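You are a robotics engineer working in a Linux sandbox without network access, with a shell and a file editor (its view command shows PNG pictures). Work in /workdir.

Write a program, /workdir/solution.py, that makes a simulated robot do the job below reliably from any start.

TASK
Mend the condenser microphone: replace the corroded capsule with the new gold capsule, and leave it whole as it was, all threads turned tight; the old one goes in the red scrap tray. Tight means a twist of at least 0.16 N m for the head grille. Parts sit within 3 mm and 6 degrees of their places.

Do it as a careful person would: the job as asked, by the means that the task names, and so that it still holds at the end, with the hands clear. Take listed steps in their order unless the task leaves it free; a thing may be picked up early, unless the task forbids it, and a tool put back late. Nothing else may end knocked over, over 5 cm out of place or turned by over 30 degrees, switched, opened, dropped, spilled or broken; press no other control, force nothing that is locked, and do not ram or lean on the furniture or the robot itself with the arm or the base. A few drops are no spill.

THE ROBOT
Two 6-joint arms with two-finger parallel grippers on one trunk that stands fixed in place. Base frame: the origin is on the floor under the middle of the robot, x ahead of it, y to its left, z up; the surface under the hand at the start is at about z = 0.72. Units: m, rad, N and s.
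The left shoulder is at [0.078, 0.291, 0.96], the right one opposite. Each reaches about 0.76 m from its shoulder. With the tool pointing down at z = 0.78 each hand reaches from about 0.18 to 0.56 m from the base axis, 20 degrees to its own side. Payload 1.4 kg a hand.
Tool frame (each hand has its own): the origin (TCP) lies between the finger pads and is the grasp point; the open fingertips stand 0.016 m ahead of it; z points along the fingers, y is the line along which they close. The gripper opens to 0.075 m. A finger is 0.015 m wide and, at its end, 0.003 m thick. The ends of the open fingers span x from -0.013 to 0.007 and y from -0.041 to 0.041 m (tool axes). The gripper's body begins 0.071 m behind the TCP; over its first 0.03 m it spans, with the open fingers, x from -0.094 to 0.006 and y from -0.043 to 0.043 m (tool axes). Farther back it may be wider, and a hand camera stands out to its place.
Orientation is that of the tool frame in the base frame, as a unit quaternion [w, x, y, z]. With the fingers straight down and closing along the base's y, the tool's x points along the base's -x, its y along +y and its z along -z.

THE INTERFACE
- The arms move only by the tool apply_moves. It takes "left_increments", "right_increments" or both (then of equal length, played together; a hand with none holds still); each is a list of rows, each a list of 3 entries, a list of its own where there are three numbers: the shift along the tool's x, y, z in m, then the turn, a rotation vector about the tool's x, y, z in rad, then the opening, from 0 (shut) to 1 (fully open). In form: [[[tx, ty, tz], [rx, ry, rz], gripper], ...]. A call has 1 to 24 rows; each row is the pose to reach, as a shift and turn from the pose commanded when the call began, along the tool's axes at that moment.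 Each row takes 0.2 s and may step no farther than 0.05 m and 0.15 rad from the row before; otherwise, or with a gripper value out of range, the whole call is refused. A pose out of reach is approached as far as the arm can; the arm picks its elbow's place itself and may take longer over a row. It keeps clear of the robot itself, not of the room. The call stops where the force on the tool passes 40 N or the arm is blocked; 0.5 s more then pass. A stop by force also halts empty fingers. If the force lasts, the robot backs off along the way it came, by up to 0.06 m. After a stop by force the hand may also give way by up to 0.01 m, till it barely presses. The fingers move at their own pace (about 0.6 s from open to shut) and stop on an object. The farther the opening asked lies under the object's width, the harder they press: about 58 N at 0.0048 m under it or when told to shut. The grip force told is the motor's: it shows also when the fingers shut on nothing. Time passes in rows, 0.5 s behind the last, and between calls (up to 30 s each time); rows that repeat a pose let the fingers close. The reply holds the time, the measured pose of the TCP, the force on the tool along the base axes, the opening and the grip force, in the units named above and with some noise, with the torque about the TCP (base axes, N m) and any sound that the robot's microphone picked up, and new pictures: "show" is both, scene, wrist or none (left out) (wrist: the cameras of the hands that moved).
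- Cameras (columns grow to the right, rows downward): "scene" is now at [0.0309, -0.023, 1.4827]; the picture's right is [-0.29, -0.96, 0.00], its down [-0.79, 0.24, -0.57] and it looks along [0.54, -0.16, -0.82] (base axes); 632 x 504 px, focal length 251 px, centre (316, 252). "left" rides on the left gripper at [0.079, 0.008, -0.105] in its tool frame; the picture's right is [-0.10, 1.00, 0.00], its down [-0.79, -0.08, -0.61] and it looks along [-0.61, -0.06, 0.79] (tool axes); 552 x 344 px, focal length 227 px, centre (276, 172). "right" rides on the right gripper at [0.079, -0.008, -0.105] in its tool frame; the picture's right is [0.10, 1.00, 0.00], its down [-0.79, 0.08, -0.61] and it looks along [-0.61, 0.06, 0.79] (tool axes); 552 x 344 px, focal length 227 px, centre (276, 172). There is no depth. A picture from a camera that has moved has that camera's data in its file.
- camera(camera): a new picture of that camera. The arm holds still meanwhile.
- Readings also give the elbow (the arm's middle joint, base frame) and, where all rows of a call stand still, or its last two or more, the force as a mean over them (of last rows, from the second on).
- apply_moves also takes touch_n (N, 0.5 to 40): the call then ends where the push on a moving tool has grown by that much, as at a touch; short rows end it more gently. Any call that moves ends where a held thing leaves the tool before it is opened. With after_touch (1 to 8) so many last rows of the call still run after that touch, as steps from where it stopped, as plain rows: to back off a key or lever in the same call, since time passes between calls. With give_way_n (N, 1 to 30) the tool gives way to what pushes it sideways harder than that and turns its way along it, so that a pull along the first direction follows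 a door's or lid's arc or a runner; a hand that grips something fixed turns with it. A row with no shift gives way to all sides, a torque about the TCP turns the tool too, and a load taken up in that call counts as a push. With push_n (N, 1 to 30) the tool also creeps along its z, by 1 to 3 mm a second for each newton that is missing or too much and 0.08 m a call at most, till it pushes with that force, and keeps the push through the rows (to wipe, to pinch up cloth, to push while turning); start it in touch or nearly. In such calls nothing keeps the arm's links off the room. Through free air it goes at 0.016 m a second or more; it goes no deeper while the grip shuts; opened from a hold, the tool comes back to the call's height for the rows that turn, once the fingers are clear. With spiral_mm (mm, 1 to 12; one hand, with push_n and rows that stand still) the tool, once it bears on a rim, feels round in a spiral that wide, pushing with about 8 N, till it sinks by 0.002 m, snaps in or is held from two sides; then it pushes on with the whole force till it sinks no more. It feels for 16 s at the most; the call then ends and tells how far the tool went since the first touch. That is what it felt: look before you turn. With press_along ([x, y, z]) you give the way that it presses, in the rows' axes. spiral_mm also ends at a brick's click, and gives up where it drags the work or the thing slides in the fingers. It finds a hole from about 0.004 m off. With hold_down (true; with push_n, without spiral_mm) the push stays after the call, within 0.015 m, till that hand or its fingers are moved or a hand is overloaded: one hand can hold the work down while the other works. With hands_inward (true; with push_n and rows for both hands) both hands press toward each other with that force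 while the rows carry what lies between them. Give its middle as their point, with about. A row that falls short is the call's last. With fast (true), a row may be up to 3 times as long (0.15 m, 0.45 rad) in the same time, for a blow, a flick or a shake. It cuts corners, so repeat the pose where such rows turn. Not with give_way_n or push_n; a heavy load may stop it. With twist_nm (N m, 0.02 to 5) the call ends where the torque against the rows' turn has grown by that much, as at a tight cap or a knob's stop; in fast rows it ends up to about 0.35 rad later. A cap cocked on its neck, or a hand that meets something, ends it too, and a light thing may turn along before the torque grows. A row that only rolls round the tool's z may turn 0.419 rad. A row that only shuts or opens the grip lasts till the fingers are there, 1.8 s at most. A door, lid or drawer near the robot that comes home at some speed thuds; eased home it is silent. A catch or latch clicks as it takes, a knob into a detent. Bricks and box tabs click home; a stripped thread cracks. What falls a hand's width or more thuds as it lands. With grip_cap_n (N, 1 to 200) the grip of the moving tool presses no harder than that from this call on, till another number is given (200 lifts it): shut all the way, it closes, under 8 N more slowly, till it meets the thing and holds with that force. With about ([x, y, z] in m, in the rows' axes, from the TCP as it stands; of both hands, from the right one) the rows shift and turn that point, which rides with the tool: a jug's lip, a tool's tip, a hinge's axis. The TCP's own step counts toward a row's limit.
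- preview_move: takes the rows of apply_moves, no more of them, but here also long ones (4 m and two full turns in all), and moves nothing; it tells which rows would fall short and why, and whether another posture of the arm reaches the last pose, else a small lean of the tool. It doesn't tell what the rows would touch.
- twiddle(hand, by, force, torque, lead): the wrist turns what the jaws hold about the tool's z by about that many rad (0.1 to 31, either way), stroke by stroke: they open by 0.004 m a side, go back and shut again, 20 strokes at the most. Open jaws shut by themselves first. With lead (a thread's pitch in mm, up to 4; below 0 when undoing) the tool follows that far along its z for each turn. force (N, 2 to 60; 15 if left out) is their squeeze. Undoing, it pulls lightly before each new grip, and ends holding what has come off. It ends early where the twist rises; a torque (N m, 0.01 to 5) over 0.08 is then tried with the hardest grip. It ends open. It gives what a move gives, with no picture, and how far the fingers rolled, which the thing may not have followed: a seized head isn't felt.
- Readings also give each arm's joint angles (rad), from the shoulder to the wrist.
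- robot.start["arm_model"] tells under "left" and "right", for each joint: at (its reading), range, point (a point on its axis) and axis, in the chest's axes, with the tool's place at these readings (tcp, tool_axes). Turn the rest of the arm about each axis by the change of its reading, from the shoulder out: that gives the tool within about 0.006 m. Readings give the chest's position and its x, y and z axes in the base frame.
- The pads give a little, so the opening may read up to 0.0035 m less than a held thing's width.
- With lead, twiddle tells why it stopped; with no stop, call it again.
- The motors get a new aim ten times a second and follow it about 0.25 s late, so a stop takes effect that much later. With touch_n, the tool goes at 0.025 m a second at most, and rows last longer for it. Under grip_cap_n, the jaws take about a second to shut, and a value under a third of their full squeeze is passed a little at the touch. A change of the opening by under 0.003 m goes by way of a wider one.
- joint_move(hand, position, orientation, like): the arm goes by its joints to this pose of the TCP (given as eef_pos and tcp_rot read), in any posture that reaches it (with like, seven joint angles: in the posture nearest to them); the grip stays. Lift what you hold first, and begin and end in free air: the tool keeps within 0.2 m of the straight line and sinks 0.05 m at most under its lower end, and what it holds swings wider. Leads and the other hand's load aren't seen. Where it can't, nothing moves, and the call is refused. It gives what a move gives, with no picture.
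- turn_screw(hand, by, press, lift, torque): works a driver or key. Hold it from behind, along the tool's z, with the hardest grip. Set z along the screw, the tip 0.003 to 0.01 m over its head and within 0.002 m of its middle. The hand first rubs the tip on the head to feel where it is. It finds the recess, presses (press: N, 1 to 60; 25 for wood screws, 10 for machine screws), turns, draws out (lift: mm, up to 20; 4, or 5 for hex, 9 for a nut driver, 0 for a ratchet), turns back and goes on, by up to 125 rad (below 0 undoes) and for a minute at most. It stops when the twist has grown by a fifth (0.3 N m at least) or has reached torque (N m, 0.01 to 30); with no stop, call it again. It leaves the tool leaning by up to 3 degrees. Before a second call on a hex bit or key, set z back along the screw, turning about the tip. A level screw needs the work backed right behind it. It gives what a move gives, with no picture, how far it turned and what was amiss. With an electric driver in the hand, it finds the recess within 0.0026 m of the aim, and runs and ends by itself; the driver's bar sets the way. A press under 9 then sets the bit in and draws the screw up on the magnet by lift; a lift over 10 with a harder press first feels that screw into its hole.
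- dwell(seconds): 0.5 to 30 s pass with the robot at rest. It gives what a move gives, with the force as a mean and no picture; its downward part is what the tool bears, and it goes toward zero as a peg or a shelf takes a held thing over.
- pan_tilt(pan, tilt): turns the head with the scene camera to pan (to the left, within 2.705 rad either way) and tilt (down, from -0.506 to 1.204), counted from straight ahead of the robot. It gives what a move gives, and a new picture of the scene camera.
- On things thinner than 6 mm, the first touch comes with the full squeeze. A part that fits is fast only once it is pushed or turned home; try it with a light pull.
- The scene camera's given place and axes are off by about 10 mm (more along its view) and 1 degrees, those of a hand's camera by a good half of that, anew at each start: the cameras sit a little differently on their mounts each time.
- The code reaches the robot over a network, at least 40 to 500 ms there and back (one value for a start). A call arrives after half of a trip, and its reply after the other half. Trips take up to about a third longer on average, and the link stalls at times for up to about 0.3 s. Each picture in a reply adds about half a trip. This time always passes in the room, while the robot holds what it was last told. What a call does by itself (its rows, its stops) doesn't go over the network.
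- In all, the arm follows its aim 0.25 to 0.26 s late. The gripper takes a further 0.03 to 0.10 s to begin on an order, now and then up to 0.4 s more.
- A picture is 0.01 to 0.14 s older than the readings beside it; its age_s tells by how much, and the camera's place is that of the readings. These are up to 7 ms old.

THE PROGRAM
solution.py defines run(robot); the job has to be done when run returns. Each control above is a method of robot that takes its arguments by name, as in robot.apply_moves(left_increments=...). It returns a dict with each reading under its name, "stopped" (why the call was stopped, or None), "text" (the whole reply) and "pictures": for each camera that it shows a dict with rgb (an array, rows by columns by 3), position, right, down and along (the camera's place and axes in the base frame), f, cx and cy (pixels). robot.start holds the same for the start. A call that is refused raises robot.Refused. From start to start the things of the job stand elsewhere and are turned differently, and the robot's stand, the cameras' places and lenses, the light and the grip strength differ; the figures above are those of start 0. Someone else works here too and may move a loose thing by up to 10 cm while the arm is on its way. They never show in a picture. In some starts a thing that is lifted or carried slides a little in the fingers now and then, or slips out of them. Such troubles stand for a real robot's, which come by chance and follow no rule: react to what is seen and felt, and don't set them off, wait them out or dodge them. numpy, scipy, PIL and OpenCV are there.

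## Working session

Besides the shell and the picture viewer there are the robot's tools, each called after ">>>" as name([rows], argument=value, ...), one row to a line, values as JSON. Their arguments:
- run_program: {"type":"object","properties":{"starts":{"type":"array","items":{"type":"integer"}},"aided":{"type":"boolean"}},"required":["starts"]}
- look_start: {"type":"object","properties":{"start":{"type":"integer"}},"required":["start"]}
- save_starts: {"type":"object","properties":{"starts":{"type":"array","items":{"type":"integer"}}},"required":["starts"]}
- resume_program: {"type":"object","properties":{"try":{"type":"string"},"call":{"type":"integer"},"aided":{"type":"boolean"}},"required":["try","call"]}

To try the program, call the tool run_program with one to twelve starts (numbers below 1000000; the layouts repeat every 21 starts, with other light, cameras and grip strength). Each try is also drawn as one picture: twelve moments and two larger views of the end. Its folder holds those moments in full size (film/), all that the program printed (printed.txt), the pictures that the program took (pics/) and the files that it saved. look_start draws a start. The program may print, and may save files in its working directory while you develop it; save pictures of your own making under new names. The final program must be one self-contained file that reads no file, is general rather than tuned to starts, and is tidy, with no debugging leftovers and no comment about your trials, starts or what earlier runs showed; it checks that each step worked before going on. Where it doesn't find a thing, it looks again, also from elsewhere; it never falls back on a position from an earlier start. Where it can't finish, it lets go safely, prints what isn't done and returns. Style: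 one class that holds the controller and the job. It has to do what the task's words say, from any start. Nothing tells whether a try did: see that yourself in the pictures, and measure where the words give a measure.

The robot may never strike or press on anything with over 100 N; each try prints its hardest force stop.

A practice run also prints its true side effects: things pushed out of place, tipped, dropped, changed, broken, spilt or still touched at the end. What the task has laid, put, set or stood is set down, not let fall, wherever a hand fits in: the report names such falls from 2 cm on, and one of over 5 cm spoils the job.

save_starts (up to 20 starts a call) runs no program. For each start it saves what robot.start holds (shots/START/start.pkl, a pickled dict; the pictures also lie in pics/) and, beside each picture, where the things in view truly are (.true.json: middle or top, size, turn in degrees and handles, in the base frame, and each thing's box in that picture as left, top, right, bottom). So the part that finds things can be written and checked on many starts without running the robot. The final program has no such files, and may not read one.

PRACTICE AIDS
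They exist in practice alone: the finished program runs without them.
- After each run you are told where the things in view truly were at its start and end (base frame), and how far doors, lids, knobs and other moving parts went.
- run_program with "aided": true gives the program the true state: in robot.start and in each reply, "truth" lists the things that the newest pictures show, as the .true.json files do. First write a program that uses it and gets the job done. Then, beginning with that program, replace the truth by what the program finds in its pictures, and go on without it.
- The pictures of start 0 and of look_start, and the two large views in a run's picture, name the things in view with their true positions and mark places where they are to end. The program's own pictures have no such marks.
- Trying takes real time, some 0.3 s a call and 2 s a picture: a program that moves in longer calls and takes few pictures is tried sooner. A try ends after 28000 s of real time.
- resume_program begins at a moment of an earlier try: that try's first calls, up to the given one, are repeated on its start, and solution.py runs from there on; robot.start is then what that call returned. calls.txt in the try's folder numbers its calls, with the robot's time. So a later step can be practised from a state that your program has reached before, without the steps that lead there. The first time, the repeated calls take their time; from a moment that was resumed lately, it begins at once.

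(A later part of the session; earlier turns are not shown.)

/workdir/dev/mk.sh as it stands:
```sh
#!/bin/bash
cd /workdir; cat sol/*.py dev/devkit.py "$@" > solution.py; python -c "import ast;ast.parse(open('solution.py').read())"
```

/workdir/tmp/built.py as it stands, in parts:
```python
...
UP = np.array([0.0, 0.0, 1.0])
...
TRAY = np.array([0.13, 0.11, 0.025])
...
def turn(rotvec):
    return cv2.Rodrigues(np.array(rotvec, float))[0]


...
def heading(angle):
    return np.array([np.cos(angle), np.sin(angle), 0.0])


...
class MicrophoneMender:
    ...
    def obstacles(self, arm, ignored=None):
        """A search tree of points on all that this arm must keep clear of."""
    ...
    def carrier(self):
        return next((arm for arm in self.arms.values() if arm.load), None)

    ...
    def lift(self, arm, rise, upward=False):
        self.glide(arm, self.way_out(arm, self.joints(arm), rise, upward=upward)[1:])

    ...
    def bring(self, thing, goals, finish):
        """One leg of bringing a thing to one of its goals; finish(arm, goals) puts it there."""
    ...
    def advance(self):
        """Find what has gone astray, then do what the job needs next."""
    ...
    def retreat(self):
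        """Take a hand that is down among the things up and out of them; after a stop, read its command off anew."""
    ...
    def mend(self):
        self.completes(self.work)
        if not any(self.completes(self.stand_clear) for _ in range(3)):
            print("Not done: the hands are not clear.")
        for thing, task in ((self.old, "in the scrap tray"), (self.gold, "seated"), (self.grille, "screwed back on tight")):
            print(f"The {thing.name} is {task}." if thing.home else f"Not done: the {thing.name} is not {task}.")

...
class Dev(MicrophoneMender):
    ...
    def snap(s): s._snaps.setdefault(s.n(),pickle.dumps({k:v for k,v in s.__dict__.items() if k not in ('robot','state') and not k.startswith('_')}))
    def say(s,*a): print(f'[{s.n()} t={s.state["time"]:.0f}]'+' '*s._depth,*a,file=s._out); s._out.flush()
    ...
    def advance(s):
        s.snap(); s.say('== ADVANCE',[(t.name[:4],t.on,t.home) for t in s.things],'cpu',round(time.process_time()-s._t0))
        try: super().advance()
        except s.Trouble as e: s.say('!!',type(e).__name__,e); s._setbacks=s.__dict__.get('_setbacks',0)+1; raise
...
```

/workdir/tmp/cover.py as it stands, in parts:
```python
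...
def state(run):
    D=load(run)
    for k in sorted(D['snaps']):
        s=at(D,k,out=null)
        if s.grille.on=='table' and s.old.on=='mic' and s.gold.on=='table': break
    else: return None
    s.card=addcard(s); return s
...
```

```bash
cd /workdir; cut -c1-230 runs/039_start126/dev.txt | head -90; cat tmp/v1.py
```

```text
[78 t=199] retreat
[79 t=204] == ADVANCE [('micr', 'table', False), ('gril', 'table', False), ('corr', 'lost', False), ('gold', 'table', False)] cpu 0
[79 t=204] find corroded capsule
[80 t=206]  go  0.075   p [ 0.367 -0.105  0.927] z [ 0.243 -0.33  -0.912] dq [  1 -27  23 -24   6   0] roll -0.017 F [5.1, -5.5, 1.0] w 0.0745
[81 t=207]  track microphone False sup 0.00 moved [0. 0. 0.] T[0.329, 0.124, 0.777] y-41.0 t0 d[10.   2.  -3.7] yaw-0 tilt0.9
[81 t=207]  search_tray  -> True
[81 t=207]  lies_in_tray  -> False
[81 t=207]  search corroded capsule 1 (np.float64(0.79), array([ 0.5729, -0.0821,  0.7226]), 'T[0.56, -0.091, 0.728] y178.0 t97 d[12.9  1.5 -4.4] yaw180 tilt97.4')
[81 t=207]  search corroded capsule 1 (np.float64(0.79), array([ 0.5729, -0.0821,  0.7226]), 'T[0.56, -0.091, 0.728] y178.0 t97 d[12.8  1.5 -4.4] yaw180 tilt97.4')
[81 t=207] plan left corroded capsule in_tray (np.float64(8.45), array([ 0.0008, -0.    ,  0.0128]), array([ 0.64,  0.61, -0.47])) 4.9s
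[81 t=207] plan right corroded capsule in_tray (np.float64(6.05), array([0.0008, 0.0073, 0.0128]), array([0.09, 0.99, 0.09])) 3.3s
[83 t=224]  go    p [0.2583 0.4563 0.9833] z [ 0.224  0.014 -0.974] dq [  4 -18  18  18   5  -5] roll -0.646 F [3.8, 1.6, 2.0] w 0.0745
[96 t=262]  search microphone 13 (np.float64(0.81), array([0.3364, 0.1221, 0.7199]), 'T[0.329, 0.124, 0.777] y-41.0 t0 d[ 7.7 -2.1 -0.6] yaw0 tilt0.4')
[96 t=262] pick right corroded capsule 
[97 t=273]  go  0.0675   p [ 0.514 -0.09   0.776] z [ 0.692  0.007 -0.722] dq [  4  16 -11 -45  27  -3] roll 0.414 F [-2.0, -2.0, 2.1] w 0.068
[98 t=274]  track corroded capsule True sup 0.69 moved [-6.8 -1.6  1.6] T[0.56, -0.091, 0.728] y178.0 t97 d[ 6.  -0.1 -2.9] yaw180 tilt97.3
[99 t=276]  come_down  0.06    p [ 0.5552 -0.0909  0.7347] z [ 0.712 -0.008 -0.702] dq [ -1   2  -7 -17  -1 -18] roll 0.396 F [-1.6, -0.2, 0.3] w 0.068
[100 t=277]  track corroded capsule True sup 0.54 moved [ 0.5 -1.4 -0.8] T[0.56, -0.091, 0.728] y178.0 t97 d[ 6.5 -1.5 -3.7] yaw180 tilt97.4
[102 t=287]  settle  0.0018 2 miss [ 1.5 -0.3  0.9]  p [ 0.5564 -0.0921  0.7319] z [ 0.716 -0.006 -0.699] dq [ -1  -5  -7 -12   4 -16] roll 0.38 F [0.7, 0.2, -1.1] w 0.068
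[103 t=288]  track corroded capsule True sup 0.63 moved [ 0.6 -0.5  0.4] T[0.56, -0.091, 0.728] y178.0 t97 d[ 7.1 -2.  -3.2] yaw180 tilt97.6
[104 t=293]  settle  0.0018 2 miss [0.8 0.4 2.2]  p [ 0.5576 -0.0932  0.731 ] z [ 0.723 -0.007 -0.691] dq [  0  -9  -9  -6   5 -18] roll 0.373 F [-0.3, 0.3, -0.8] w 0.068
[105 t=294]  track corroded capsule True sup 0.60 moved [ 0.1  0.2 -0.1] T[0.56, -0.091, 0.728] y178.0 t97 d[ 7.2 -1.9 -3.3] yaw180 tilt97.5
[106 t=296]  grasp corroded capsule   p [ 0.5575 -0.093   0.7311] z [ 0.723 -0.007 -0.69 ] dq [ -1  -9  -9  -7   5 -18] roll 0.374 F [0.0, -0.3, 0.5] w 0.0479
[107 t=298]  lift 0.06   p [ 0.5572 -0.094   0.7843] z [ 0.712 -0.014 -0.702] dq [  1 -27   7 -20   5 -14] roll 0.372 F [3.2, 1.7, -0.6] w 0.0479
[108 t=299]  hold corroded capsule sup 0.72 [-4.2  7.4 13.8] up [0.072 0.994 0.087] T[0.559, -0.092, 0.781] y178.0 t98 d[10.9 -2.2 -2.4] yaw180 tilt97.0
[108 t=299] scrap right 
[110 t=306]  go    p [ 0.4524 -0.2535  0.8206] z [ 0.035 -0.012 -0.999] dq [ -2  18 -31  24 -11 -19] roll 0.011 F [-5.5, -0.2, 0.5] w 0.0479
[111 t=306]  hold corroded capsule sup 0.83 [-2.3  7.5 11.7] up [0.073 0.993 0.087] T[0.45, -0.252, 0.814] y-175.0 t98 d[ 5.7 -1.2 -4.3] yaw-173 tilt96.1
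[111 t=306]  search_tray  -> True
[111 t=306]  land right  lost
[112 t=310]   come_down  0.045   p [ 0.4303 -0.2518  0.7508] z [-0.007 -0.007 -1.   ] dq [  1  -6 -18  -7  -2  10] roll 0.618 F [-0.9, 0.2, -0.9] w 0.0479
[113 t=311]   hold corroded capsule sup 0.46 [-4.2  7.4 13.8] up [0.072 0.994 0.087] T[0.427, -0.252, 0.744] y147.0 t97 d[ 7.4 -2.3 -6.3] yaw149 tilt95.5
[114 t=313]   lower 0.0069   p [ 0.4277 -0.2524  0.7462] z [-0.02  -0.008 -1.   ] dq [  2  24 -17  -7  -2  10] roll 0.618 F [-2.4, -0.1, 3.8] w 0.0479
[116 t=315]   let_go lost 0.0675   p [ 0.4279 -0.2527  0.7466] z [-0.019 -0.01  -1.   ] dq [  0  -6  -9  -7   2 -14] roll 0.616 F [-0.4, 0.3, -0.6] w 0.0679
[117 t=318]   lift 0.075   p [ 0.4308 -0.2526  0.8174] z [-0.026 -0.011 -1.   ] dq [  1 -27   5  -9   4 -14] roll 0.616 F [1.9, 0.9, -0.5] w 0.0679
[119 t=320]  lies_in_tray  -> True
[119 t=320] Traceback (most recent call last):
  File "solution.py", line 1891, in run
    try: experiment(s)
         ~~~~~~~~~~^^^
  File "solution.py", line 1907, in experiment
    s.mend()
    ~~~~~~^^
  File "solution.py", line 1802, in mend
    self.completes(self.work)
    ~~~~~~~~~~~~~~^^^^^^^^^^^
  File "solution.py", line 1795, in completes
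    step()
    ~~~~^^
  File "solution.py", line 1783, in work
    self.advance()
    ~~~~~~~~~~~~^^
  File "solution.py", line 1905, in <lambda>
    Dev2=type('Dev2',(Dev,),dict(advance=lambda s:a()))
                                                  ~^^
  File "solution.py", line 1902, in a
    if s.old.home: raise RuntimeError('old is home')
                   ^^^^^^^^^^^^^^^^^^^^^^^^^^^^^^^^^
RuntimeError: old is home

[119 t=320] END cpu 18
import sys,pickle,numpy as np,cv2
run=sys.argv[1]; D=pickle.load(open(f'{run}/log.pkl','rb')); ims=[]
box=[int(x) for x in sys.argv[2].split(',')]
for n in map(int,sys.argv[3:]):
    r=D['log'][n-D['base']][2]
    for k,p in r['pictures'].items():
        if k=='scene': continue
        im=np.asarray(p['rgb'])[box[1]:box[3],box[0]:box[2]]
        im=cv2.resize(im,None,fx=box[4],fy=box[4],interpolation=cv2.INTER_CUBIC); im=np.clip(im*1.4,0,255).astype(np.uint8); cv2.putText(im,str(n),(5,20),0,0.7,(255,255,0),2); ims.append(im)
    print(n,[(t['name'],t['centre'],t['tilt'],t['yaw']) for t in r.get('truth',[]) if 'centre' in t and any(w in t['name'] for w in('gold','grille','body','corro'))])
cv2.imwrite('tmp/a.png',np.hstack(ims)[...,::-1])
```

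View /workdir/runs/039_start126/film.png

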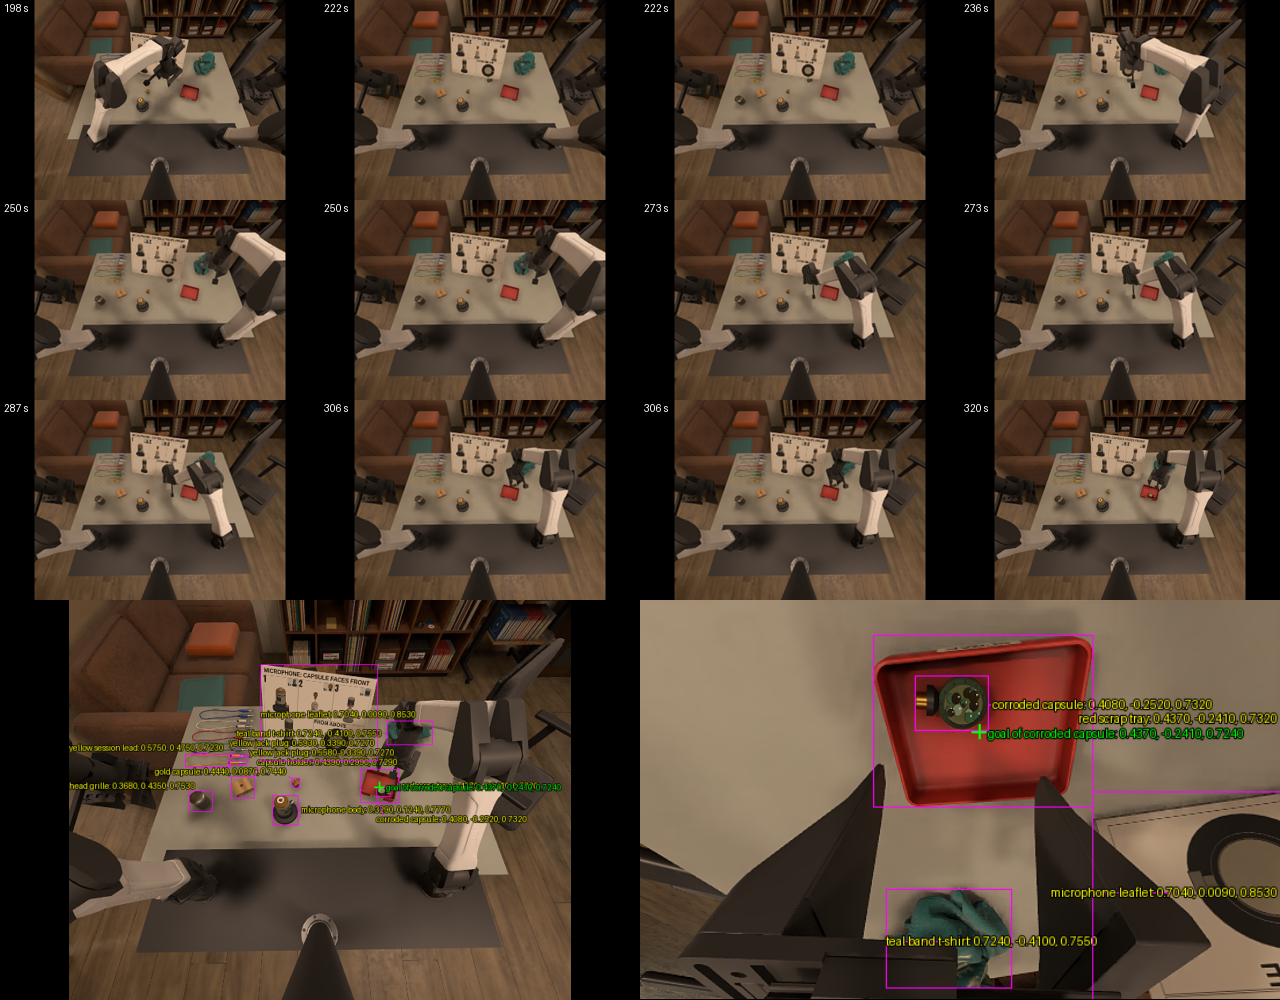

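```bash
cd /workdir; cat > tmp/job_lay.py <<'E'
MAXSET=9; CAP=1500
def experiment(s):
    rng=np.random.default_rng(int(abs(s.state['left_eef_pos'][0]*1e4+s.state['right_eef_pos'][1]*1e7)))
    extra=[s.old,s.grille][int(rng.integers(2))]
    todo={s.gold.name:int(rng.integers(1,3)),extra.name:2}
    s.say('TODO',todo)
    def offers_for(thing):
        tree=s.obstacles(s.left,thing); out=[]
        kind=1 if thing is s.grille or rng.random()<0.8 else 2
        h,tilt,_=thing.rests[kind]
        while len(out)<60:
            p=np.array([rng.uniform(0.27,0.55),rng.uniform(-0.25,0.42),s.level+h]); R=turn(UP*rng.uniform(0,2*np.pi))@turn(tilt)
            if np.all(np.abs((p-s.tray.p)@s.tray.R)[:2]<TRAY[:2]/2+0.04) or np.linalg.norm((p-s.mic.p)[:2])<0.085: continue
            if tree.query(p+thing.shape.skin@R.T)[0].min()<0.016: continue
            out.append((len(out)*0.12,p,R))
        return out
    def a():
        thing=None
        if all(t.on!='lost' for t in s.things) and not s.carrier():
            if s.grille.on=='table' and not s.old.home: thing=s.old
            elif s.old.home and s.gold.on=='table': thing=s.gold
            elif s.gold.home and s.grille.on=='table': thing=s.grille
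        if thing is None or not todo.get(thing.name): return Dev.advance(s)
        s.snap(); s.say('== LAY',thing.name); todo[thing.name]-=1
        offers=offers_for(thing)
        def lay(*_): return offers
        try: s.bring(thing,lay,s.set_down)
        except s.Trouble as e: s.say('!! (lay)',type(e).__name__,e); raise
        s.say('LAID',thing.name,thing.p,'axis',thing.R[:,2].round(2))
        if not todo[thing.name]:
            s.lift(s.left,0.0) if False else None
            thing.on='lost'; thing.p=thing.p+0.05*heading(rng.uniform(0,6.28))
            s.retreat()
    s.__class__=type('Dev2',(Dev,),dict(advance=lambda s:a()))
    s.mend()
E
dev/mk.sh tmp/job_lay.py; cp -r sol tmp/sol_v9b
```

```text
(no output)
```

>>> run_program(starts=[137,138,139,140,141,142,143,144], aided=true)

```text
start 137: the program ran to its end; ended at 856 s after 280 calls; force stops 0; side effects: none; picture: runs/040_start137/film.png
truly, at the start (base frame, m): microphone body middle [0.519, 0.148, 0.777], turned -58.0 degrees; gold capsule middle [0.546, 0.269, 0.744], turned 46.0 degrees; head grille middle [0.519, 0.148, 0.852], turned -58.0 degrees; red scrap tray top [0.523, -0.172, 0.724], turned -71.0 degrees; red scrap tray middle [0.523, -0.172, 0.732], turned -71.0 degrees; capsule holder middle [0.471, 0.342, 0.729], turned -98.0 degrees
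truly, at the end (base frame, m): microphone body middle [0.519, 0.147, 0.777], turned -60.0 degrees; head grille middle [0.519, 0.147, 0.852], turned 97.0 degrees; corroded capsule middle [0.517, -0.136, 0.739], turned -58.0 degrees; red scrap tray top [0.523, -0.172, 0.724], turned -71.0 degrees; capsule holder middle [0.471, 0.342, 0.729], turned -98.0 degrees; yellow jack plug middle [0.608, 0.39, 0.727], turned -180.0 degrees
Trying again: the grille is not where it was.
Trying again: the grille is not where it was.
The corroded capsule is in the scrap tray.
The gold capsule is seated.
The grille is screwed back on tight.

start 138: the program ran to its end; ended at 724 s after 274 calls; force stops 0; side effects: none; picture: runs/040_start138/film.png
truly, at the start (base frame, m): microphone body middle [0.431, 0.137, 0.777], turned -145.0 degrees; gold capsule middle [0.481, 0.398, 0.744], turned -38.0 degrees; head grille middle [0.431, 0.137, 0.852], turned -145.0 degrees; red scrap tray top [0.413, -0.152, 0.724], turned -128.0 degrees; capsule holder middle [0.439, 0.317, 0.729], turned -116.0 degrees; red scrap tray middle [0.413, -0.152, 0.732], turned -128.0 degrees; yellow jack plug middle [0.558, 0.39, 0.727], turned -180.0 degrees; yellow jack plug middle [0.592, 0.39, 0.727], turned 180.0 degrees; green jack plug middle [0.625, 0.39, 0.727], turned -180.0 degrees
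truly, at the end (base frame, m): microphone body middle [0.432, 0.135, 0.777], turned -150.0 degrees; head grille middle [0.432, 0.135, 0.852], turned -24.0 degrees; corroded capsule middle [0.413, -0.14, 0.732], turned 173.0 degrees; red scrap tray top [0.413, -0.152, 0.724], turned -128.0 degrees; capsule holder middle [0.439, 0.317, 0.729], turned -116.0 degrees; yellow jack plug middle [0.558, 0.39, 0.727], turned -180.0 degrees; red scrap tray middle [0.413, -0.152, 0.732], turned -128.0 degrees; yellow session lead middle [0.575, 0.525, 0.723]; yellow jack plug middle [0.592, 0.39, 0.727], turned 180.0 degrees
The corroded capsule is in the scrap tray.
The gold capsule is seated.
The grille is screwed back on tight.

start 139: the simulator could not run this start; take another

start 140: the simulator could not run this start; take another

start 141: the program ran to its end; ended at 1501 s after 472 calls; force stops 0; side effects: mc grille is still touched; picture: runs/040_start141/film.png
truly, at the start (base frame, m): microphone body middle [0.542, 0.181, 0.777], turned -103.0 degrees; gold capsule middle [0.567, 0.092, 0.744], turned -96.0 degrees; head grille middle [0.542, 0.181, 0.852], turned -103.0 degrees; red scrap tray top [0.561, -0.256, 0.724], turned -69.0 degrees; capsule holder middle [0.553, 0.294, 0.729], turned -91.0 degrees; red scrap tray middle [0.561, -0.256, 0.732], turned -69.0 degrees
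truly, at the end (base frame, m): microphone body middle [0.514, 0.189, 0.777], turned -102.0 degrees; gold capsule middle [0.514, 0.189, 0.85], turned -102.0 degrees; head grille middle [0.365, 0.141, 0.748], turned 68.0 degrees; corroded capsule middle [0.541, -0.258, 0.732], turned 98.0 degrees; red scrap tray top [0.56, -0.256, 0.724], turned -69.0 degrees; capsule holder middle [0.553, 0.294, 0.729], turned -91.0 degrees; yellow jack plug middle [0.708, 0.34, 0.727], turned -180.0 degrees; yellow jack plug middle [0.742, 0.34, 0.727], turned 180.0 degrees; red scrap tray middle [0.56, -0.256, 0.732], turned -69.0 degrees
Trying again: the gold capsule does not go into its socket.
Trying again: the grille is not where it was.
Trying again: the grille is not where it was.
Trying again: the grille is not where it was.
Trying again: the grille is not where it was.
Trying again: the grille is not where it was.
Trying again: the grille is not where it was.
Trying again: the grille is out of reach.
EXC EN, 0, 1), **options)
           ~~~~~~~~~^^^^^^^^^^^^^^^^^^^^^^^^^^^^^^^^^^^^^^^^^^^^^^^^^^^^^^^^^^^^^^^^^^^^^^^^^^^^^^^^^^^^^^^^^^^^
  File "solution.py", line 277, in play
    reply = self.call("apply_moves", **{arm.side + "_increments": rows}, **options)
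  File "solution.py", line 1823, in call
    if s.state['time']>globals().get('CAP',1000) or s.__dict__.get('_setbacks',0)>globals().get('MAXSET',4): raise RuntimeError('dev cap')
                                                                                                             ^^^^^^^^^^^^^^^^^^^^^^^^^^^^^
RuntimeError: dev cap

start 142: the program ran to its end; ended at 664 s after 229 calls; force stops 0; side effects: none; picture: runs/040_start142/film.png
truly, at the start (base frame, m): microphone body middle [0.512, 0.148, 0.777], turned -99.0 degrees; gold capsule middle [0.542, 0.435, 0.744], turned -80.0 degrees; head grille middle [0.512, 0.148, 0.852], turned -99.0 degrees; red scrap tray top [0.484, -0.108, 0.724], turned -79.0 degrees; capsule holder middle [0.453, 0.389, 0.729], turned -102.0 degrees; red scrap tray middle [0.484, -0.108, 0.732], turned -79.0 degrees; yellow jack plug middle [0.608, 0.44, 0.727], turned -180.0 degrees; yellow jack plug middle [0.642, 0.44, 0.727], turned 180.0 degrees
truly, at the end (base frame, m): microphone body middle [0.515, 0.145, 0.777], turned -106.0 degrees; head grille middle [0.515, 0.145, 0.852], turned -61.0 degrees; corroded capsule middle [0.482, -0.103, 0.732], turned -121.0 degrees; red scrap tray top [0.484, -0.108, 0.724], turned -79.0 degrees; capsule holder middle [0.453, 0.389, 0.729], turned -102.0 degrees; yellow jack plug middle [0.608, 0.44, 0.727], turned -180.0 degrees
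Trying again: the corroded capsule is out of reach.
Trying again: the grille is not where it was.
The corroded capsule is in the scrap tray.
The gold capsule is seated.
The grille is screwed back on tight.

start 143: the simulator could not run this start; take another

start 144: the simulator could not run this start; take another
```

```bash
cd /workdir; ls runs | tail -8; for r in 137 138 142; do echo "#### $r"; grep -E "ADVANCE|!!|plan |LAY|LAID|TODO|END" runs/040_start$r/dev.txt | cut -c1-190; done
```

```text
040_start137
040_start138
040_start139
040_start140
040_start141
040_start142
040_start143
040_start144
#### 137
[0 t=0] TODO {'gold capsule': 1, 'grille': 2}
[14 t=44] == ADVANCE [('micr', 'table', False), ('gril', 'thread', False), ('corr', 'mic', False), ('gold', 'table', False)] cpu 10
[56 t=164] == ADVANCE [('micr', 'table', False), ('gril', 'hand', False), ('corr', 'mic', False), ('gold', 'table', False)] cpu 11
[65 t=183] == ADVANCE [('micr', 'table', False), ('gril', 'table', False), ('corr', 'mic', False), ('gold', 'table', False)] cpu 12
[65 t=183] plan left corroded capsule in_tray (np.float64(2.46), array([-0.002,  0.   ,  0.004]), array([-0.2 ,  0.  , -0.98])) 5.3s
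[85 t=235] == LAY gold capsule
[85 t=235] plan left gold capsule lay None 6.9s
[85 t=235] plan right gold capsule lay None 0.0s
[85 t=235]  plan left gold capsule aside (np.float64(0.53), array([-0.002,  0.   ,  0.004]), array([-0.34,  0.  , -0.94])) 0.3s
[85 t=235]  plan right gold capsule aside None 0.0s
[103 t=305] LAID gold capsule [0.3764 0.2202 0.7499] axis [0. 0. 1.]
[105 t=310] == ADVANCE [('micr', 'table', False), ('gril', 'table', False), ('corr', 'tray', True), ('gold', 'lost', False)] cpu 220
[107 t=313] plan left gold capsule in_socket (np.float64(0.6), array([-0.002,  0.   ,  0.004]), array([-0.34,  0.  , -0.94])) 0.1s
[131 t=377] == LAY grille
[131 t=377] plan left grille lay (np.float64(4.15), array([-0.008,  0.   ,  0.004]), array([-0.78,  0.  , -0.62])) 10.7s
[131 t=377] plan right grille lay None 9.8s
[150 t=445] LAID grille [0.3339 0.0909 0.7483] axis [ 0.11 -0.99  0.  ]
[150 t=445] == LAY grille
[150 t=445] plan left grille lay (np.float64(2.63), array([-0.008,  0.   , -0.008]), array([-0.89,  0.  , -0.45])) 1.1s
[150 t=445] plan right grille lay (np.float64(1.73), array([-0.008,  0.   ,  0.004]), array([ 0.89,  0.  , -0.45])) 1.3s
[154 t=455] !! (lay) Setback the grille is not where it was
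[156 t=464] == ADVANCE [('micr', 'table', False), ('gril', 'table', False), ('corr', 'tray', True), ('gold', 'mic', np.True_)] cpu 254
[156 t=464] plan left grille on_boss None 0.1s
[156 t=464] plan right grille on_boss None 0.1s
[156 t=464]  plan left grille aside (np.float64(3.41), array([-0.008,  0.   ,  0.004]), array([-0.78,  0.  , -0.62])) 11.3s
[156 t=464]  plan right grille aside (np.float64(5.11), array([-0.008,  0.   ,  0.004]), array([-0.99,  0.  ,  0.13])) 7.8s
[158 t=497] !! Setback the grille is not where it was
[160 t=506] == ADVANCE [('micr', 'table', False), ('gril', 'lost', False), ('corr', 'tray', True), ('gold', 'mic', np.True_)] cpu 284
[174 t=556] plan left grille on_boss None 0.2s
[174 t=556] plan right grille on_boss None 0.2s
[174 t=556]  plan left grille aside (np.float64(3.28), array([-0.008,  0.   ,  0.004]), array([-0.78,  0.  , -0.62])) 3.8s
[174 t=556]  plan right grille aside (np.float64(3.63), array([-0.008,  0.   ,  0.004]), array([ 0.64,  0.  , -0.76])) 8.5s
[198 t=653] == ADVANCE [('micr', 'table', False), ('gril', 'table', False), ('corr', 'tray', True), ('gold', 'mic', np.True_)] cpu 329
[198 t=653] plan left grille on_boss (np.float64(0.63), array([-0.044,  0.   , -0.009]), array([ 0.,  0., -1.])) 0.1s
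[233 t=742] == ADVANCE [('micr', 'table', False), ('gril', 'thread', False), ('corr', 'tray', True), ('gold', 'mic', np.True_)] cpu 332
[280 t=856] END cpu 334
#### 138
[0 t=0] TODO {'gold capsule': 2, 'corroded capsule': 2}
[14 t=42] == ADVANCE [('micr', 'table', False), ('gril', 'thread', False), ('corr', 'mic', False), ('gold', 'table', False)] cpu 9
[56 t=155] == ADVANCE [('micr', 'table', False), ('gril', 'hand', False), ('corr', 'mic', False), ('gold', 'table', False)] cpu 10
[65 t=172] == LAY corroded capsule
[65 t=172] plan left corroded capsule lay (np.float64(4.27), array([-0.002,  0.   ,  0.011]), array([-0.89,  0.  , -0.45])) 10.3s
[65 t=172] plan right corroded capsule lay None 1.5s
[83 t=224] LAID corroded capsule [0.2708 0.3733 0.7286] axis [ 0.23  0.95 -0.22]
[83 t=224] == LAY corroded capsule
[83 t=224] plan left corroded capsule lay None 3.2s
[83 t=224] plan right corroded capsule lay None 0.0s
[83 t=224]  plan left corroded capsule aside (np.float64(6.35), array([-0.   ,  0.   ,  0.011]), array([-0.96,  0.  ,  0.26])) 7.0s
[83 t=224]  plan right corroded capsule aside None 0.2s
[101 t=292] LAID corroded capsule [0.3162 0.244  0.726 ] axis [ 0.92 -0.36 -0.15]
[103 t=296] == ADVANCE [('micr', 'table', False), ('gril', 'table', False), ('corr', 'lost', False), ('gold', 'table', False)] cpu 431
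[111 t=312] plan left corroded capsule in_tray (np.float64(2.47), array([-0.0001, -0.    ,  0.0117]), array([-0.95,  0.  ,  0.33])) 0.9s
[132 t=361] == LAY gold capsule
[132 t=361] plan left gold capsule lay None 8.5s
[132 t=361] plan right gold capsule lay None 0.0s
[132 t=361]  plan left gold capsule aside (np.float64(1.43), array([-0.002,  0.   ,  0.004]), array([-0.34,  0.  , -0.94])) 1.2s
[132 t=361]  plan right gold capsule aside None 0.1s
[150 t=427] LAID gold capsule [0.3938 0.4588 0.7485] axis [0. 0. 1.]
[150 t=427] == LAY gold capsule
[150 t=427] plan left gold capsule lay None 6.7s
[150 t=427] plan right gold capsule lay None 0.0s
[150 t=427]  plan left gold capsule aside (np.float64(1.24), array([-0.002,  0.   ,  0.004]), array([-0.34,  0.  , -0.94])) 0.9s
[150 t=427]  plan right gold capsule aside None 0.0s
[167 t=487] LAID gold capsule [0.395  0.458  0.7487] axis [0. 0. 1.]
[169 t=492] == ADVANCE [('micr', 'table', False), ('gril', 'table', False), ('corr', 'tray', True), ('gold', 'lost', False)] cpu 747
[171 t=495] plan left gold capsule in_socket (np.float64(0.45), array([-0.002,  0.   ,  0.004]), array([-0.34,  0.  , -0.94])) 0.1s
[193 t=548] == ADVANCE [('micr', 'table', False), ('gril', 'table', False), ('corr', 'tray', True), ('gold', 'mic', np.True_)] cpu 750
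[193 t=548] plan left grille on_boss (np.float64(0.67), array([-0.044,  0.   , -0.009]), array([ 0.,  0., -1.])) 0.2s
[223 t=614] == ADVANCE [('micr', 'table', False), ('gril', 'thread', False), ('corr', 'tray', True), ('gold', 'mic', np.True_)] cpu 753
[274 t=724] END cpu 754
#### 142
[0 t=0] TODO {'gold capsule': 1, 'grille': 2}
[14 t=46] == ADVANCE [('micr', 'table', False), ('gril', 'thread', False), ('corr', 'mic', False), ('gold', 'table', False)] cpu 7
[57 t=171] == ADVANCE [('micr', 'table', False), ('gril', 'hand', False), ('corr', 'mic', False), ('gold', 'table', False)] cpu 9
[66 t=192] == ADVANCE [('micr', 'table', False), ('gril', 'table', False), ('corr', 'mic', False), ('gold', 'table', False)] cpu 10
[66 t=192] plan left corroded capsule in_tray (np.float64(0.9), array([-0.002,  0.   ,  0.004]), array([ 0.1,  0. , -1. ])) 0.2s
[68 t=198] !! Setback the corroded capsule is out of reach
[68 t=198] == ADVANCE [('micr', 'table', False), ('gril', 'table', False), ('corr', 'mic', False), ('gold', 'table', False)] cpu 11
[68 t=198] plan left corroded capsule in_tray (np.float64(0.93), array([-0.002,  0.   ,  0.004]), array([-0.2 ,  0.  , -0.98])) 0.3s
[87 t=242] == LAY gold capsule
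[87 t=242] plan left gold capsule lay None 10.2s
[87 t=242] plan right gold capsule lay None 0.1s
[87 t=242]  plan left gold capsule aside (np.float64(0.58), array([-0.002,  0.   ,  0.004]), array([-0.34,  0.  , -0.94])) 0.4s
[87 t=242]  plan right gold capsule aside None 0.0s
[109 t=329] LAID gold capsule [0.3602 0.0832 0.7533] axis [0.01 0.   1.  ]
[111 t=335] == ADVANCE [('micr', 'table', False), ('gril', 'table', False), ('corr', 'tray', True), ('gold', 'lost', False)] cpu 242
[113 t=338] plan left gold capsule in_socket (np.float64(0.37), array([-0.002,  0.   ,  0.004]), array([-0.34,  0.  , -0.94])) 0.1s
[135 t=393] == LAY grille
[135 t=393] plan left grille lay (np.float64(2.74), array([-0.008,  0.   ,  0.004]), array([ 0.64,  0.  , -0.76])) 15.2s
[135 t=393] plan right grille lay None 2.7s
[137 t=418] !! (lay) Setback the grille is not where it was
[139 t=425] == ADVANCE [('micr', 'table', False), ('gril', 'lost', False), ('corr', 'tray', True), ('gold', 'mic', np.True_)] cpu 266
[147 t=446] plan left grille on_boss (np.float64(0.93), array([-0.044,  0.   , -0.009]), array([ 0.,  0., -1.])) 0.1s
[180 t=540] == ADVANCE [('micr', 'table', False), ('gril', 'thread', False), ('corr', 'tray', True), ('gold', 'mic', np.True_)] cpu 279
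[229 t=664] END cpu 280
```

```bash
cd /workdir; grep -E "ADVANCE|!!|plan |LAY|LAID|TODO|END|track grille|search grille" runs/040_start141/dev.txt | cut -c1-200
```

```text
[0 t=0] TODO {'gold capsule': 1, 'grille': 2}
[14 t=42] == ADVANCE [('micr', 'table', False), ('gril', 'thread', False), ('corr', 'mic', False), ('gold', 'table', False)] cpu 8
[71 t=188] == ADVANCE [('micr', 'table', False), ('gril', 'hand', False), ('corr', 'mic', False), ('gold', 'table', False)] cpu 10
[80 t=206]  track grille True sup 0.89 moved [ 0.1 -0.   1. ] T[0.365, 0.143, 0.753] y1.0 t0 d[11.   0.4 -3.5] yaw-0 tilt0.7
[80 t=206] == ADVANCE [('micr', 'table', False), ('gril', 'table', False), ('corr', 'mic', False), ('gold', 'table', False)] cpu 11
[80 t=206] plan left corroded capsule in_tray None 1.4s
[80 t=206] plan right corroded capsule in_tray (np.float64(2.71), array([-0.002,  0.   ,  0.004]), array([-0.87, -0.2 , -0.44])) 1.1s
[80 t=206]  plan left corroded capsule aside (np.float64(1.11), array([-0.002,  0.   ,  0.004]), array([-0.34,  0.  , -0.94])) 0.6s
[80 t=206]  plan right corroded capsule aside (np.float64(3.82), array([-0.002,  0.   ,  0.004]), array([-0.66, -0.39, -0.64])) 1.3s
[98 t=256] == ADVANCE [('micr', 'table', False), ('gril', 'table', False), ('corr', 'table', False), ('gold', 'table', False)] cpu 18
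[98 t=256] plan left corroded capsule in_tray None 0.4s
[98 t=256] plan right corroded capsule in_tray (np.float64(0.67), array([-0.002,  0.   ,  0.004]), array([ 0.1,  0. , -1. ])) 0.2s
[132 t=352] == LAY gold capsule
[132 t=352] plan left gold capsule lay None 5.6s
[132 t=352] plan right gold capsule lay None 2.6s
[132 t=352]  plan left gold capsule aside (np.float64(2.64), array([-0.002,  0.   ,  0.004]), array([-0.48,  0.  , -0.88])) 2.2s
[132 t=352]  plan right gold capsule aside (np.float64(2.62), array([-0.002,  0.   ,  0.004]), array([-0.7 ,  0.2 , -0.68])) 0.9s
[156 t=441] LAID gold capsule [0.3933 0.28   0.7476] axis [0. 0. 1.]
[158 t=446] == ADVANCE [('micr', 'table', False), ('gril', 'table', False), ('corr', 'tray', True), ('gold', 'lost', False)] cpu 331
[160 t=449] plan left gold capsule in_socket (np.float64(0.34), array([-0.002,  0.   ,  0.004]), array([-0.34,  0.  , -0.94])) 0.1s
[219 t=610] !! Setback the gold capsule does not go into its socket
[221 t=614] == ADVANCE [('micr', 'table', False), ('gril', 'table', False), ('corr', 'tray', True), ('gold', 'hand', False)] cpu 340
[229 t=630] == ADVANCE [('micr', 'table', False), ('gril', 'table', False), ('corr', 'tray', True), ('gold', 'table', False)] cpu 341
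[229 t=630] plan left gold capsule in_socket (np.float64(0.34), array([-0.002,  0.   ,  0.004]), array([-0.34,  0.  , -0.94])) 0.1s
[294 t=802] == LAY grille
[294 t=802] plan left grille lay (np.float64(4.49), array([-0.008,  0.   ,  0.004]), array([-0.78,  0.  , -0.62])) 4.8s
[294 t=802] plan right grille lay None 2.3s
[296 t=816]  track grille True sup 0.86 moved [0.  1.  0.2] T[0.365, 0.143, 0.753] y1.0 t0 d[11.   1.4 -3.3] yaw-0 tilt1.2
[298 t=820]  track grille True sup 0.64 moved [-0.  -2.5  0. ] T[0.365, 0.143, 0.753] y1.0 t0 d[11.  -1.1 -3.3] yaw-0 tilt0.8
[301 t=831]  track grille True sup 0.66 moved [ 0.5  1.  -0.5] T[0.365, 0.143, 0.753] y1.0 t0 d[11.5 -0.1 -3.7] yaw-0 tilt0.6
[303 t=837]  track grille True sup 0.63 moved [-0.5 -0.3 -0.1] T[0.365, 0.143, 0.753] y1.0 t0 d[11.  -0.5 -3.9] yaw-0 tilt0.7
[314 t=860]  track grille True sup 0.65 moved [-1.8 -0.3  1. ] T[0.338, 0.168, 0.747] y16.0 t90 d[11.6  0.8 -2.8] yaw16 tilt89.4
[314 t=860] LAID grille [0.3496 0.1688 0.7442] axis [ 0.28 -0.96  0.01]
[314 t=860] == LAY grille
[314 t=860] plan left grille lay (np.float64(2.4), array([-0.008,  0.   , -0.008]), array([-0.89,  0.  , -0.45])) 0.6s
[316 t=864]  track grille True sup 0.73 moved [-0.6  0.3 -1.4] T[0.338, 0.168, 0.747] y16.0 t90 d[11.   1.2 -4.2] yaw16 tilt89.6
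[318 t=868]  track grille True sup 0.55 moved [ 0.  -0.5  2.2] T[0.338, 0.168, 0.747] y16.0 t90 d[11.   0.6 -2. ] yaw16 tilt90.0
[329 t=892]  track grille True sup 0.61 moved [ 0.9 -1.2  2.7] T[0.378, 0.334, 0.747] y90.0 t90 d[13.7 -0.4 -3. ] yaw90 tilt90.5
[329 t=892] LAID grille [0.3917 0.3336 0.744 ] axis [ 1.   -0.   -0.01]
[331 t=897] == ADVANCE [('micr', 'table', False), ('gril', 'lost', False), ('corr', 'tray', True), ('gold', 'mic', np.True_)] cpu 359
[333 t=900]  search grille 1 None
[333 t=900]  search grille 1 None
[339 t=915]  search grille 4 (np.float64(0.65), array([0.3934, 0.332 , 0.7398]), 'T[0.378, 0.334, 0.747] y90.0 t90 d[15.4 -2.  -7.2] yaw89 tilt90.7')
[339 t=915]  search grille 4 None
[339 t=915] plan left grille on_boss None 0.1s
[339 t=915] plan right grille on_boss None 0.1s
[339 t=915]  plan left grille aside (np.float64(4.53), array([-0.008,  0.   , -0.008]), array([-0.89,  0.  , -0.45])) 2.7s
[339 t=915]  plan right grille aside None 15.9s
[341 t=944]  track grille True sup 0.62 moved [-1.4  1.9  5.2] T[0.378, 0.334, 0.747] y90.0 t90 d[14.  -0.1 -2. ] yaw90 tilt90.7
[343 t=948]  track grille False sup 0.30 moved [0. 0. 0.] T[0.378, 0.334, 0.747] y90.0 t90 d[14.  -0.1 -2. ] yaw90 tilt90.7
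[343 t=948]  search grille 1 (np.float64(0.57), array([0.4208, 0.3237, 0.7407]), 'T[0.378, 0.334, 0.747] y90.0 t90 d[ 42.8 -10.3  -6.3] yaw-45 tilt90.4')
[343 t=948] !! Setback the grille is not where it was
[345 t=956] == ADVANCE [('micr', 'table', False), ('gril', 'lost', False), ('corr', 'tray', True), ('gold', 'mic', np.True_)] cpu 388
[347 t=959]  search grille 1 None
[347 t=959]  search grille 1 None
[353 t=974]  search grille 4 (np.float64(0.72), array([0.3936, 0.3343, 0.741 ]), 'T[0.378, 0.334, 0.747] y90.0 t90 d[15.6  0.3 -6. ] yaw90 tilt90.1')
[353 t=974]  search grille 4 (np.float64(0.72), array([0.3936, 0.3343, 0.741 ]), 'T[0.378, 0.334, 0.747] y90.0 t90 d[15.6  0.3 -6. ] yaw90 tilt90.1')
[353 t=974] plan left grille on_boss None 0.1s
[353 t=974] plan right grille on_boss None 0.1s
[353 t=974]  plan left grille aside (np.float64(4.43), array([-0.008,  0.   , -0.008]), array([-0.89,  0.  , -0.45])) 2.5s
[353 t=974]  plan right grille aside None 15.5s
[355 t=1005]  track grille True sup 0.68 moved [-1.8 -0.5  2.5] T[0.378, 0.334, 0.747] y90.0 t90 d[13.8 -0.2 -3.6] yaw90 tilt90.4
[357 t=1009]  track grille False sup 0.38 moved [0. 0. 0.] T[0.378, 0.334, 0.747] y90.0 t90 d[13.8 -0.2 -3.6] yaw90 tilt90.4
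[357 t=1009]  search grille 1 (np.float64(0.66), array([0.4282, 0.3164, 0.7409]), 'T[0.378, 0.334, 0.747] y90.0 t90 d[ 50.2 -17.6  -6.1] yaw-133 tilt90.9')
[357 t=1009] !! Setback the grille is not where it was
[359 t=1016] == ADVANCE [('micr', 'table', False), ('gril', 'table', False), ('corr', 'tray', True), ('gold', 'mic', np.True_)] cpu 418
[359 t=1016] plan left grille on_boss None 0.1s
[359 t=1016] plan right grille on_boss None 0.1s
[359 t=1016]  plan left grille aside (np.float64(3.53), array([-0.008,  0.   ,  0.004]), array([ 0.78,  0.  , -0.62])) 5.5s
[359 t=1016]  plan right grille aside None 17.5s
[361 t=1048]  track grille False sup 0.46 moved [0. 0. 0.] T[0.378, 0.334, 0.747] y90.0 t90 d[ 50.2 -17.6  -6.1] yaw-133 tilt90.9
[361 t=1048]  search grille 1 (np.float64(0.53), array([0.39  , 0.329 , 0.7413]), 'T[0.378, 0.334, 0.747] y90.0 t90 d[12.  -5.  -5.7] yaw-91 tilt89.2')
[361 t=1048] !! Setback the grille is not where it was
[363 t=1055] == ADVANCE [('micr', 'table', False), ('gril', 'lost', False), ('corr', 'tray', True), ('gold', 'mic', np.True_)] cpu 447
[365 t=1060]  search grille 1 (np.float64(0.55), array([0.3938, 0.334 , 0.7403]), 'T[0.378, 0.334, 0.747] y90.0 t90 d[15.8  0.  -6.7] yaw90 tilt90.3')
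[365 t=1060]  search grille 1 (np.float64(0.55), array([0.3938, 0.334 , 0.7403]), 'T[0.378, 0.334, 0.747] y90.0 t90 d[15.8  0.  -6.7] yaw90 tilt90.3')
[371 t=1075]  search grille 4 (np.float64(0.74), array([0.3932, 0.3339, 0.742 ]), 'T[0.378, 0.334, 0.747] y90.0 t90 d[15.2 -0.1 -5. ] yaw90 tilt90.4')
[371 t=1075]  search grille 4 None
[371 t=1075] plan left grille on_boss None 0.1s
[371 t=1075] plan right grille on_boss None 0.1s
[371 t=1075]  plan left grille aside (np.float64(4.75), array([-0.008,  0.   , -0.008]), array([-0.89,  0.  , -0.45])) 2.5s
[371 t=1075]  plan right grille aside None 17.8s
[373 t=1106]  track grille True sup 0.58 moved [-1.3  0.1  2.5] T[0.378, 0.334, 0.747] y90.0 t90 d[14.  -0.  -2.5] yaw90 tilt90.6
[375 t=1110]  track grille False sup 0.34 moved [0. 0. 0.] T[0.378, 0.334, 0.747] y90.0 t90 d[14.  -0.  -2.5] yaw90 tilt90.6
[375 t=1110]  search grille 1 (np.float64(0.69), array([0.4279, 0.317 , 0.7412]), 'T[0.378, 0.334, 0.747] y90.0 t90 d[ 49.9 -17.   -5.8] yaw-133 tilt90.5')
[375 t=1110] !! Setback the grille is not where it was
[377 t=1118] == ADVANCE [('micr', 'table', False), ('gril', 'table', False), ('corr', 'tray', True), ('gold', 'mic', np.True_)] cpu 479
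[377 t=1118] plan left grille on_boss None 0.2s
[377 t=1118] plan right grille on_boss None 0.1s
[377 t=1118]  plan left grille aside (np.float64(3.37), array([-0.008,  0.   ,  0.004]), array([ 0.78,  0.  , -0.62])) 4.8s
[377 t=1118]  plan right grille aside None 25.8s
[379 t=1153]  track grille False sup 0.46 moved [0. 0. 0.] T[0.378, 0.334, 0.747] y90.0 t90 d[ 49.9 -17.   -5.8] yaw-133 tilt90.5
[379 t=1153]  search grille 1 (np.float64(0.52), array([0.3901, 0.3289, 0.7412]), 'T[0.378, 0.334, 0.747] y90.0 t90 d[12.1 -5.1 -5.8] yaw-91 tilt89.4')
[379 t=1153] !! Setback the grille is not where it was
[381 t=1161] == ADVANCE [('micr', 'table', False), ('gril', 'lost', False), ('corr', 'tray', True), ('gold', 'mic', np.True_)] cpu 518
[383 t=1165]  search grille 1 (np.float64(0.64), array([0.3928, 0.3336, 0.7407]), 'T[0.378, 0.334, 0.747] y90.0 t90 d[14.8 -0.4 -6.3] yaw91 tilt90.7')
[383 t=1165]  search grille 1 (np.float64(0.64), array([0.3928, 0.3336, 0.7407]), 'T[0.378, 0.334, 0.747] y90.0 t90 d[14.8 -0.4 -6.3] yaw91 tilt90.7')
[389 t=1181]  search grille 4 (np.float64(0.71), array([0.3934, 0.3337, 0.7422]), 'T[0.378, 0.334, 0.747] y90.0 t90 d[15.4 -0.3 -4.8] yaw90 tilt90.2')
[389 t=1181]  search grille 4 (np.float64(0.71), array([0.3934, 0.3337, 0.7422]), 'T[0.378, 0.334, 0.747] y90.0 t90 d[15.4 -0.3 -4.8] yaw90 tilt90.2')
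[389 t=1181] plan left grille on_boss None 0.1s
[389 t=1181] plan right grille on_boss None 0.1s
[389 t=1181]  plan left grille aside (np.float64(4.54), array([-0.008,  0.   , -0.008]), array([-0.89,  0.  , -0.45])) 1.7s
[389 t=1181]  plan right grille aside None 21.7s
[391 t=1216]  track grille True sup 0.60 moved [-1.4  0.3  2.4] T[0.378, 0.334, 0.747] y90.0 t90 d[14.  -0.  -2.4] yaw90 tilt90.3
[393 t=1220]  track grille False sup 0.34 moved [0. 0. 0.] T[0.378, 0.334, 0.747] y90.0 t90 d[14.  -0.  -2.4] yaw90 tilt90.3
[393 t=1220]  search grille 1 (np.float64(0.65), array([0.4279, 0.3165, 0.7409]), 'T[0.378, 0.334, 0.747] y90.0 t90 d[ 49.9 -17.5  -6.1] yaw-133 tilt90.5')
[393 t=1220] !! Setback the grille is not where it was
[395 t=1228] == ADVANCE [('micr', 'table', False), ('gril', 'lost', False), ('corr', 'tray', True), ('gold', 'mic', np.True_)] cpu 557
[397 t=1231]  search grille 1 None
[397 t=1231]  search grille 1 None
[403 t=1247]  search grille 4 (np.float64(0.74), array([0.3936, 0.3341, 0.7412]), 'T[0.378, 0.334, 0.747] y90.0 t90 d[15.6  0.1 -5.8] yaw90 tilt90.2')
[403 t=1247]  search grille 4 None
[403 t=1247] plan left grille on_boss None 0.1s
[403 t=1247] plan right grille on_boss None 0.1s
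[403 t=1247]  plan left grille aside (np.float64(5.24), array([-0.008,  0.   , -0.008]), array([-1.  ,  0.  , -0.07])) 3.8s
[403 t=1247]  plan right grille aside None 23.8s
[405 t=1281]  track grille True sup 0.74 moved [-2.  -0.4  0.4] T[0.378, 0.334, 0.747] y90.0 t90 d[13.6 -0.3 -5.4] yaw90 tilt90.9
[407 t=1285]  track grille True sup 0.48 moved [-1.4  0.5 -0.2] T[0.378, 0.334, 0.747] y90.0 t90 d[12.2  0.2 -5.7] yaw91 tilt91.5
[418 t=1307]  track grille True sup 0.75 moved [-3.4  2.4  0.7] T[0.365, 0.142, 0.747] y67.0 t90 d[12.   0.7 -4.4] yaw67 tilt93.7
[418 t=1307] == ADVANCE [('micr', 'table', False), ('gril', 'table', False), ('corr', 'tray', True), ('gold', 'mic', np.True_)] cpu 603
[418 t=1307] plan left grille on_boss None 0.2s
[418 t=1307] plan right grille on_boss None 0.2s
[418 t=1307]  plan left grille aside (np.float64(4.67), array([-0.008,  0.   , -0.008]), array([-0.96,  0.  , -0.27])) 3.7s
[418 t=1307]  plan right grille aside (np.float64(4.29), array([-0.008,  0.   ,  0.004]), array([0.99, 0.  , 0.13])) 9.9s
[420 t=1331]  track grille True sup 0.69 moved [ 0.6  0.9 -0.4] T[0.365, 0.142, 0.747] y67.0 t90 d[12.5  1.6 -4.9] yaw68 tilt93.1
[422 t=1335]  track grille True sup 0.53 moved [ 0.5  0.3 -0.8] T[0.365, 0.142, 0.747] y67.0 t90 d[13.   1.9 -5.6] yaw67 tilt92.5
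[433 t=1355]  track grille True sup 0.62 moved [ 0.3  0.4 -1.2] T[0.367, 0.142, 0.746] y67.0 t90 d[12.   0.1 -5.6] yaw68 tilt91.1
[433 t=1355] == ADVANCE [('micr', 'table', False), ('gril', 'table', False), ('corr', 'tray', True), ('gold', 'mic', np.True_)] cpu 625
[433 t=1355] plan left grille on_boss None 0.1s
[433 t=1355] plan right grille on_boss None 0.1s
[433 t=1355]  plan left grille aside (np.float64(4.69), array([-0.008,  0.   ,  0.004]), array([-0.99,  0.  ,  0.13])) 3.4s
[433 t=1355]  plan right grille aside (np.float64(4.3), array([-0.008,  0.   ,  0.004]), array([0.99, 0.  , 0.13])) 8.2s
[435 t=1377]  track grille True sup 0.79 moved [ 0.2 -0.5  1.8] T[0.367, 0.142, 0.746] y67.0 t90 d[12.2 -0.4 -3.8] yaw67 tilt91.4
[437 t=1381]  track grille True sup 0.61 moved [-0.6  1.5  0.9] T[0.367, 0.142, 0.746] y67.0 t90 d[11.6  1.  -2.8] yaw67 tilt91.9
[439 t=1387]  track grille True sup 0.71 moved [ 0.3 -0.3 -0.9] T[0.367, 0.142, 0.746] y67.0 t90 d[11.9  0.8 -3.7] yaw67 tilt92.7
[450 t=1408]  track grille True sup 0.73 moved [-0.6  0.5 -0.4] T[0.366, 0.141, 0.747] y68.0 t90 d[11.   0.1 -2.4] yaw68 tilt90.6
[450 t=1408] == ADVANCE [('micr', 'table', False), ('gril', 'table', False), ('corr', 'tray', True), ('gold', 'mic', np.True_)] cpu 646
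[450 t=1408] plan left grille on_boss None 0.1s
[450 t=1408] plan right grille on_boss None 0.1s
[450 t=1408]  plan left grille aside (np.float64(4.58), array([-0.008,  0.   , -0.008]), array([-0.96,  0.  , -0.27])) 3.8s
[450 t=1408]  plan right grille aside (np.float64(4.3), array([-0.008,  0.   ,  0.004]), array([0.99, 0.  , 0.13])) 7.2s
[454 t=1439]  track grille True sup 0.50 moved [ 9.   5.4 -3.1] T[0.366, 0.141, 0.747] y68.0 t90 d[20.   5.5 -5.5] yaw69 tilt91.0
[454 t=1439] !! Setback the grille is out of reach
[456 t=1444] == ADVANCE [('micr', 'table', False), ('gril', 'table', False), ('corr', 'tray', True), ('gold', 'mic', np.True_)] cpu 665
[456 t=1444] plan left grille on_boss None 0.1s
[456 t=1444] plan right grille on_boss None 0.1s
[456 t=1444]  plan left grille aside (np.float64(4.72), array([-0.008,  0.   ,  0.004]), array([-0.99,  0.  ,  0.13])) 3.9s
[456 t=1444]  plan right grille aside (np.float64(4.77), array([-0.008,  0.   ,  0.004]), array([0.95, 0.  , 0.32])) 8.8s
[460 t=1475]  track grille True sup 0.77 moved [-7.8 -5.7  1.2] T[0.366, 0.141, 0.747] y68.0 t90 d[12.2 -0.2 -4.3] yaw67 tilt91.5
[462 t=1480]  track grille True sup 0.59 moved [-0.6  1.1  1.3] T[0.366, 0.141, 0.747] y68.0 t90 d[11.6  0.9 -3.1] yaw67 tilt91.9
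[464 t=1486]  track grille True sup 0.72 moved [ 0.1 -0.1 -0.8] T[0.366, 0.141, 0.747] y68.0 t90 d[11.7  0.7 -3.8] yaw67 tilt92.5
[472 t=1501] END cpu 687
```

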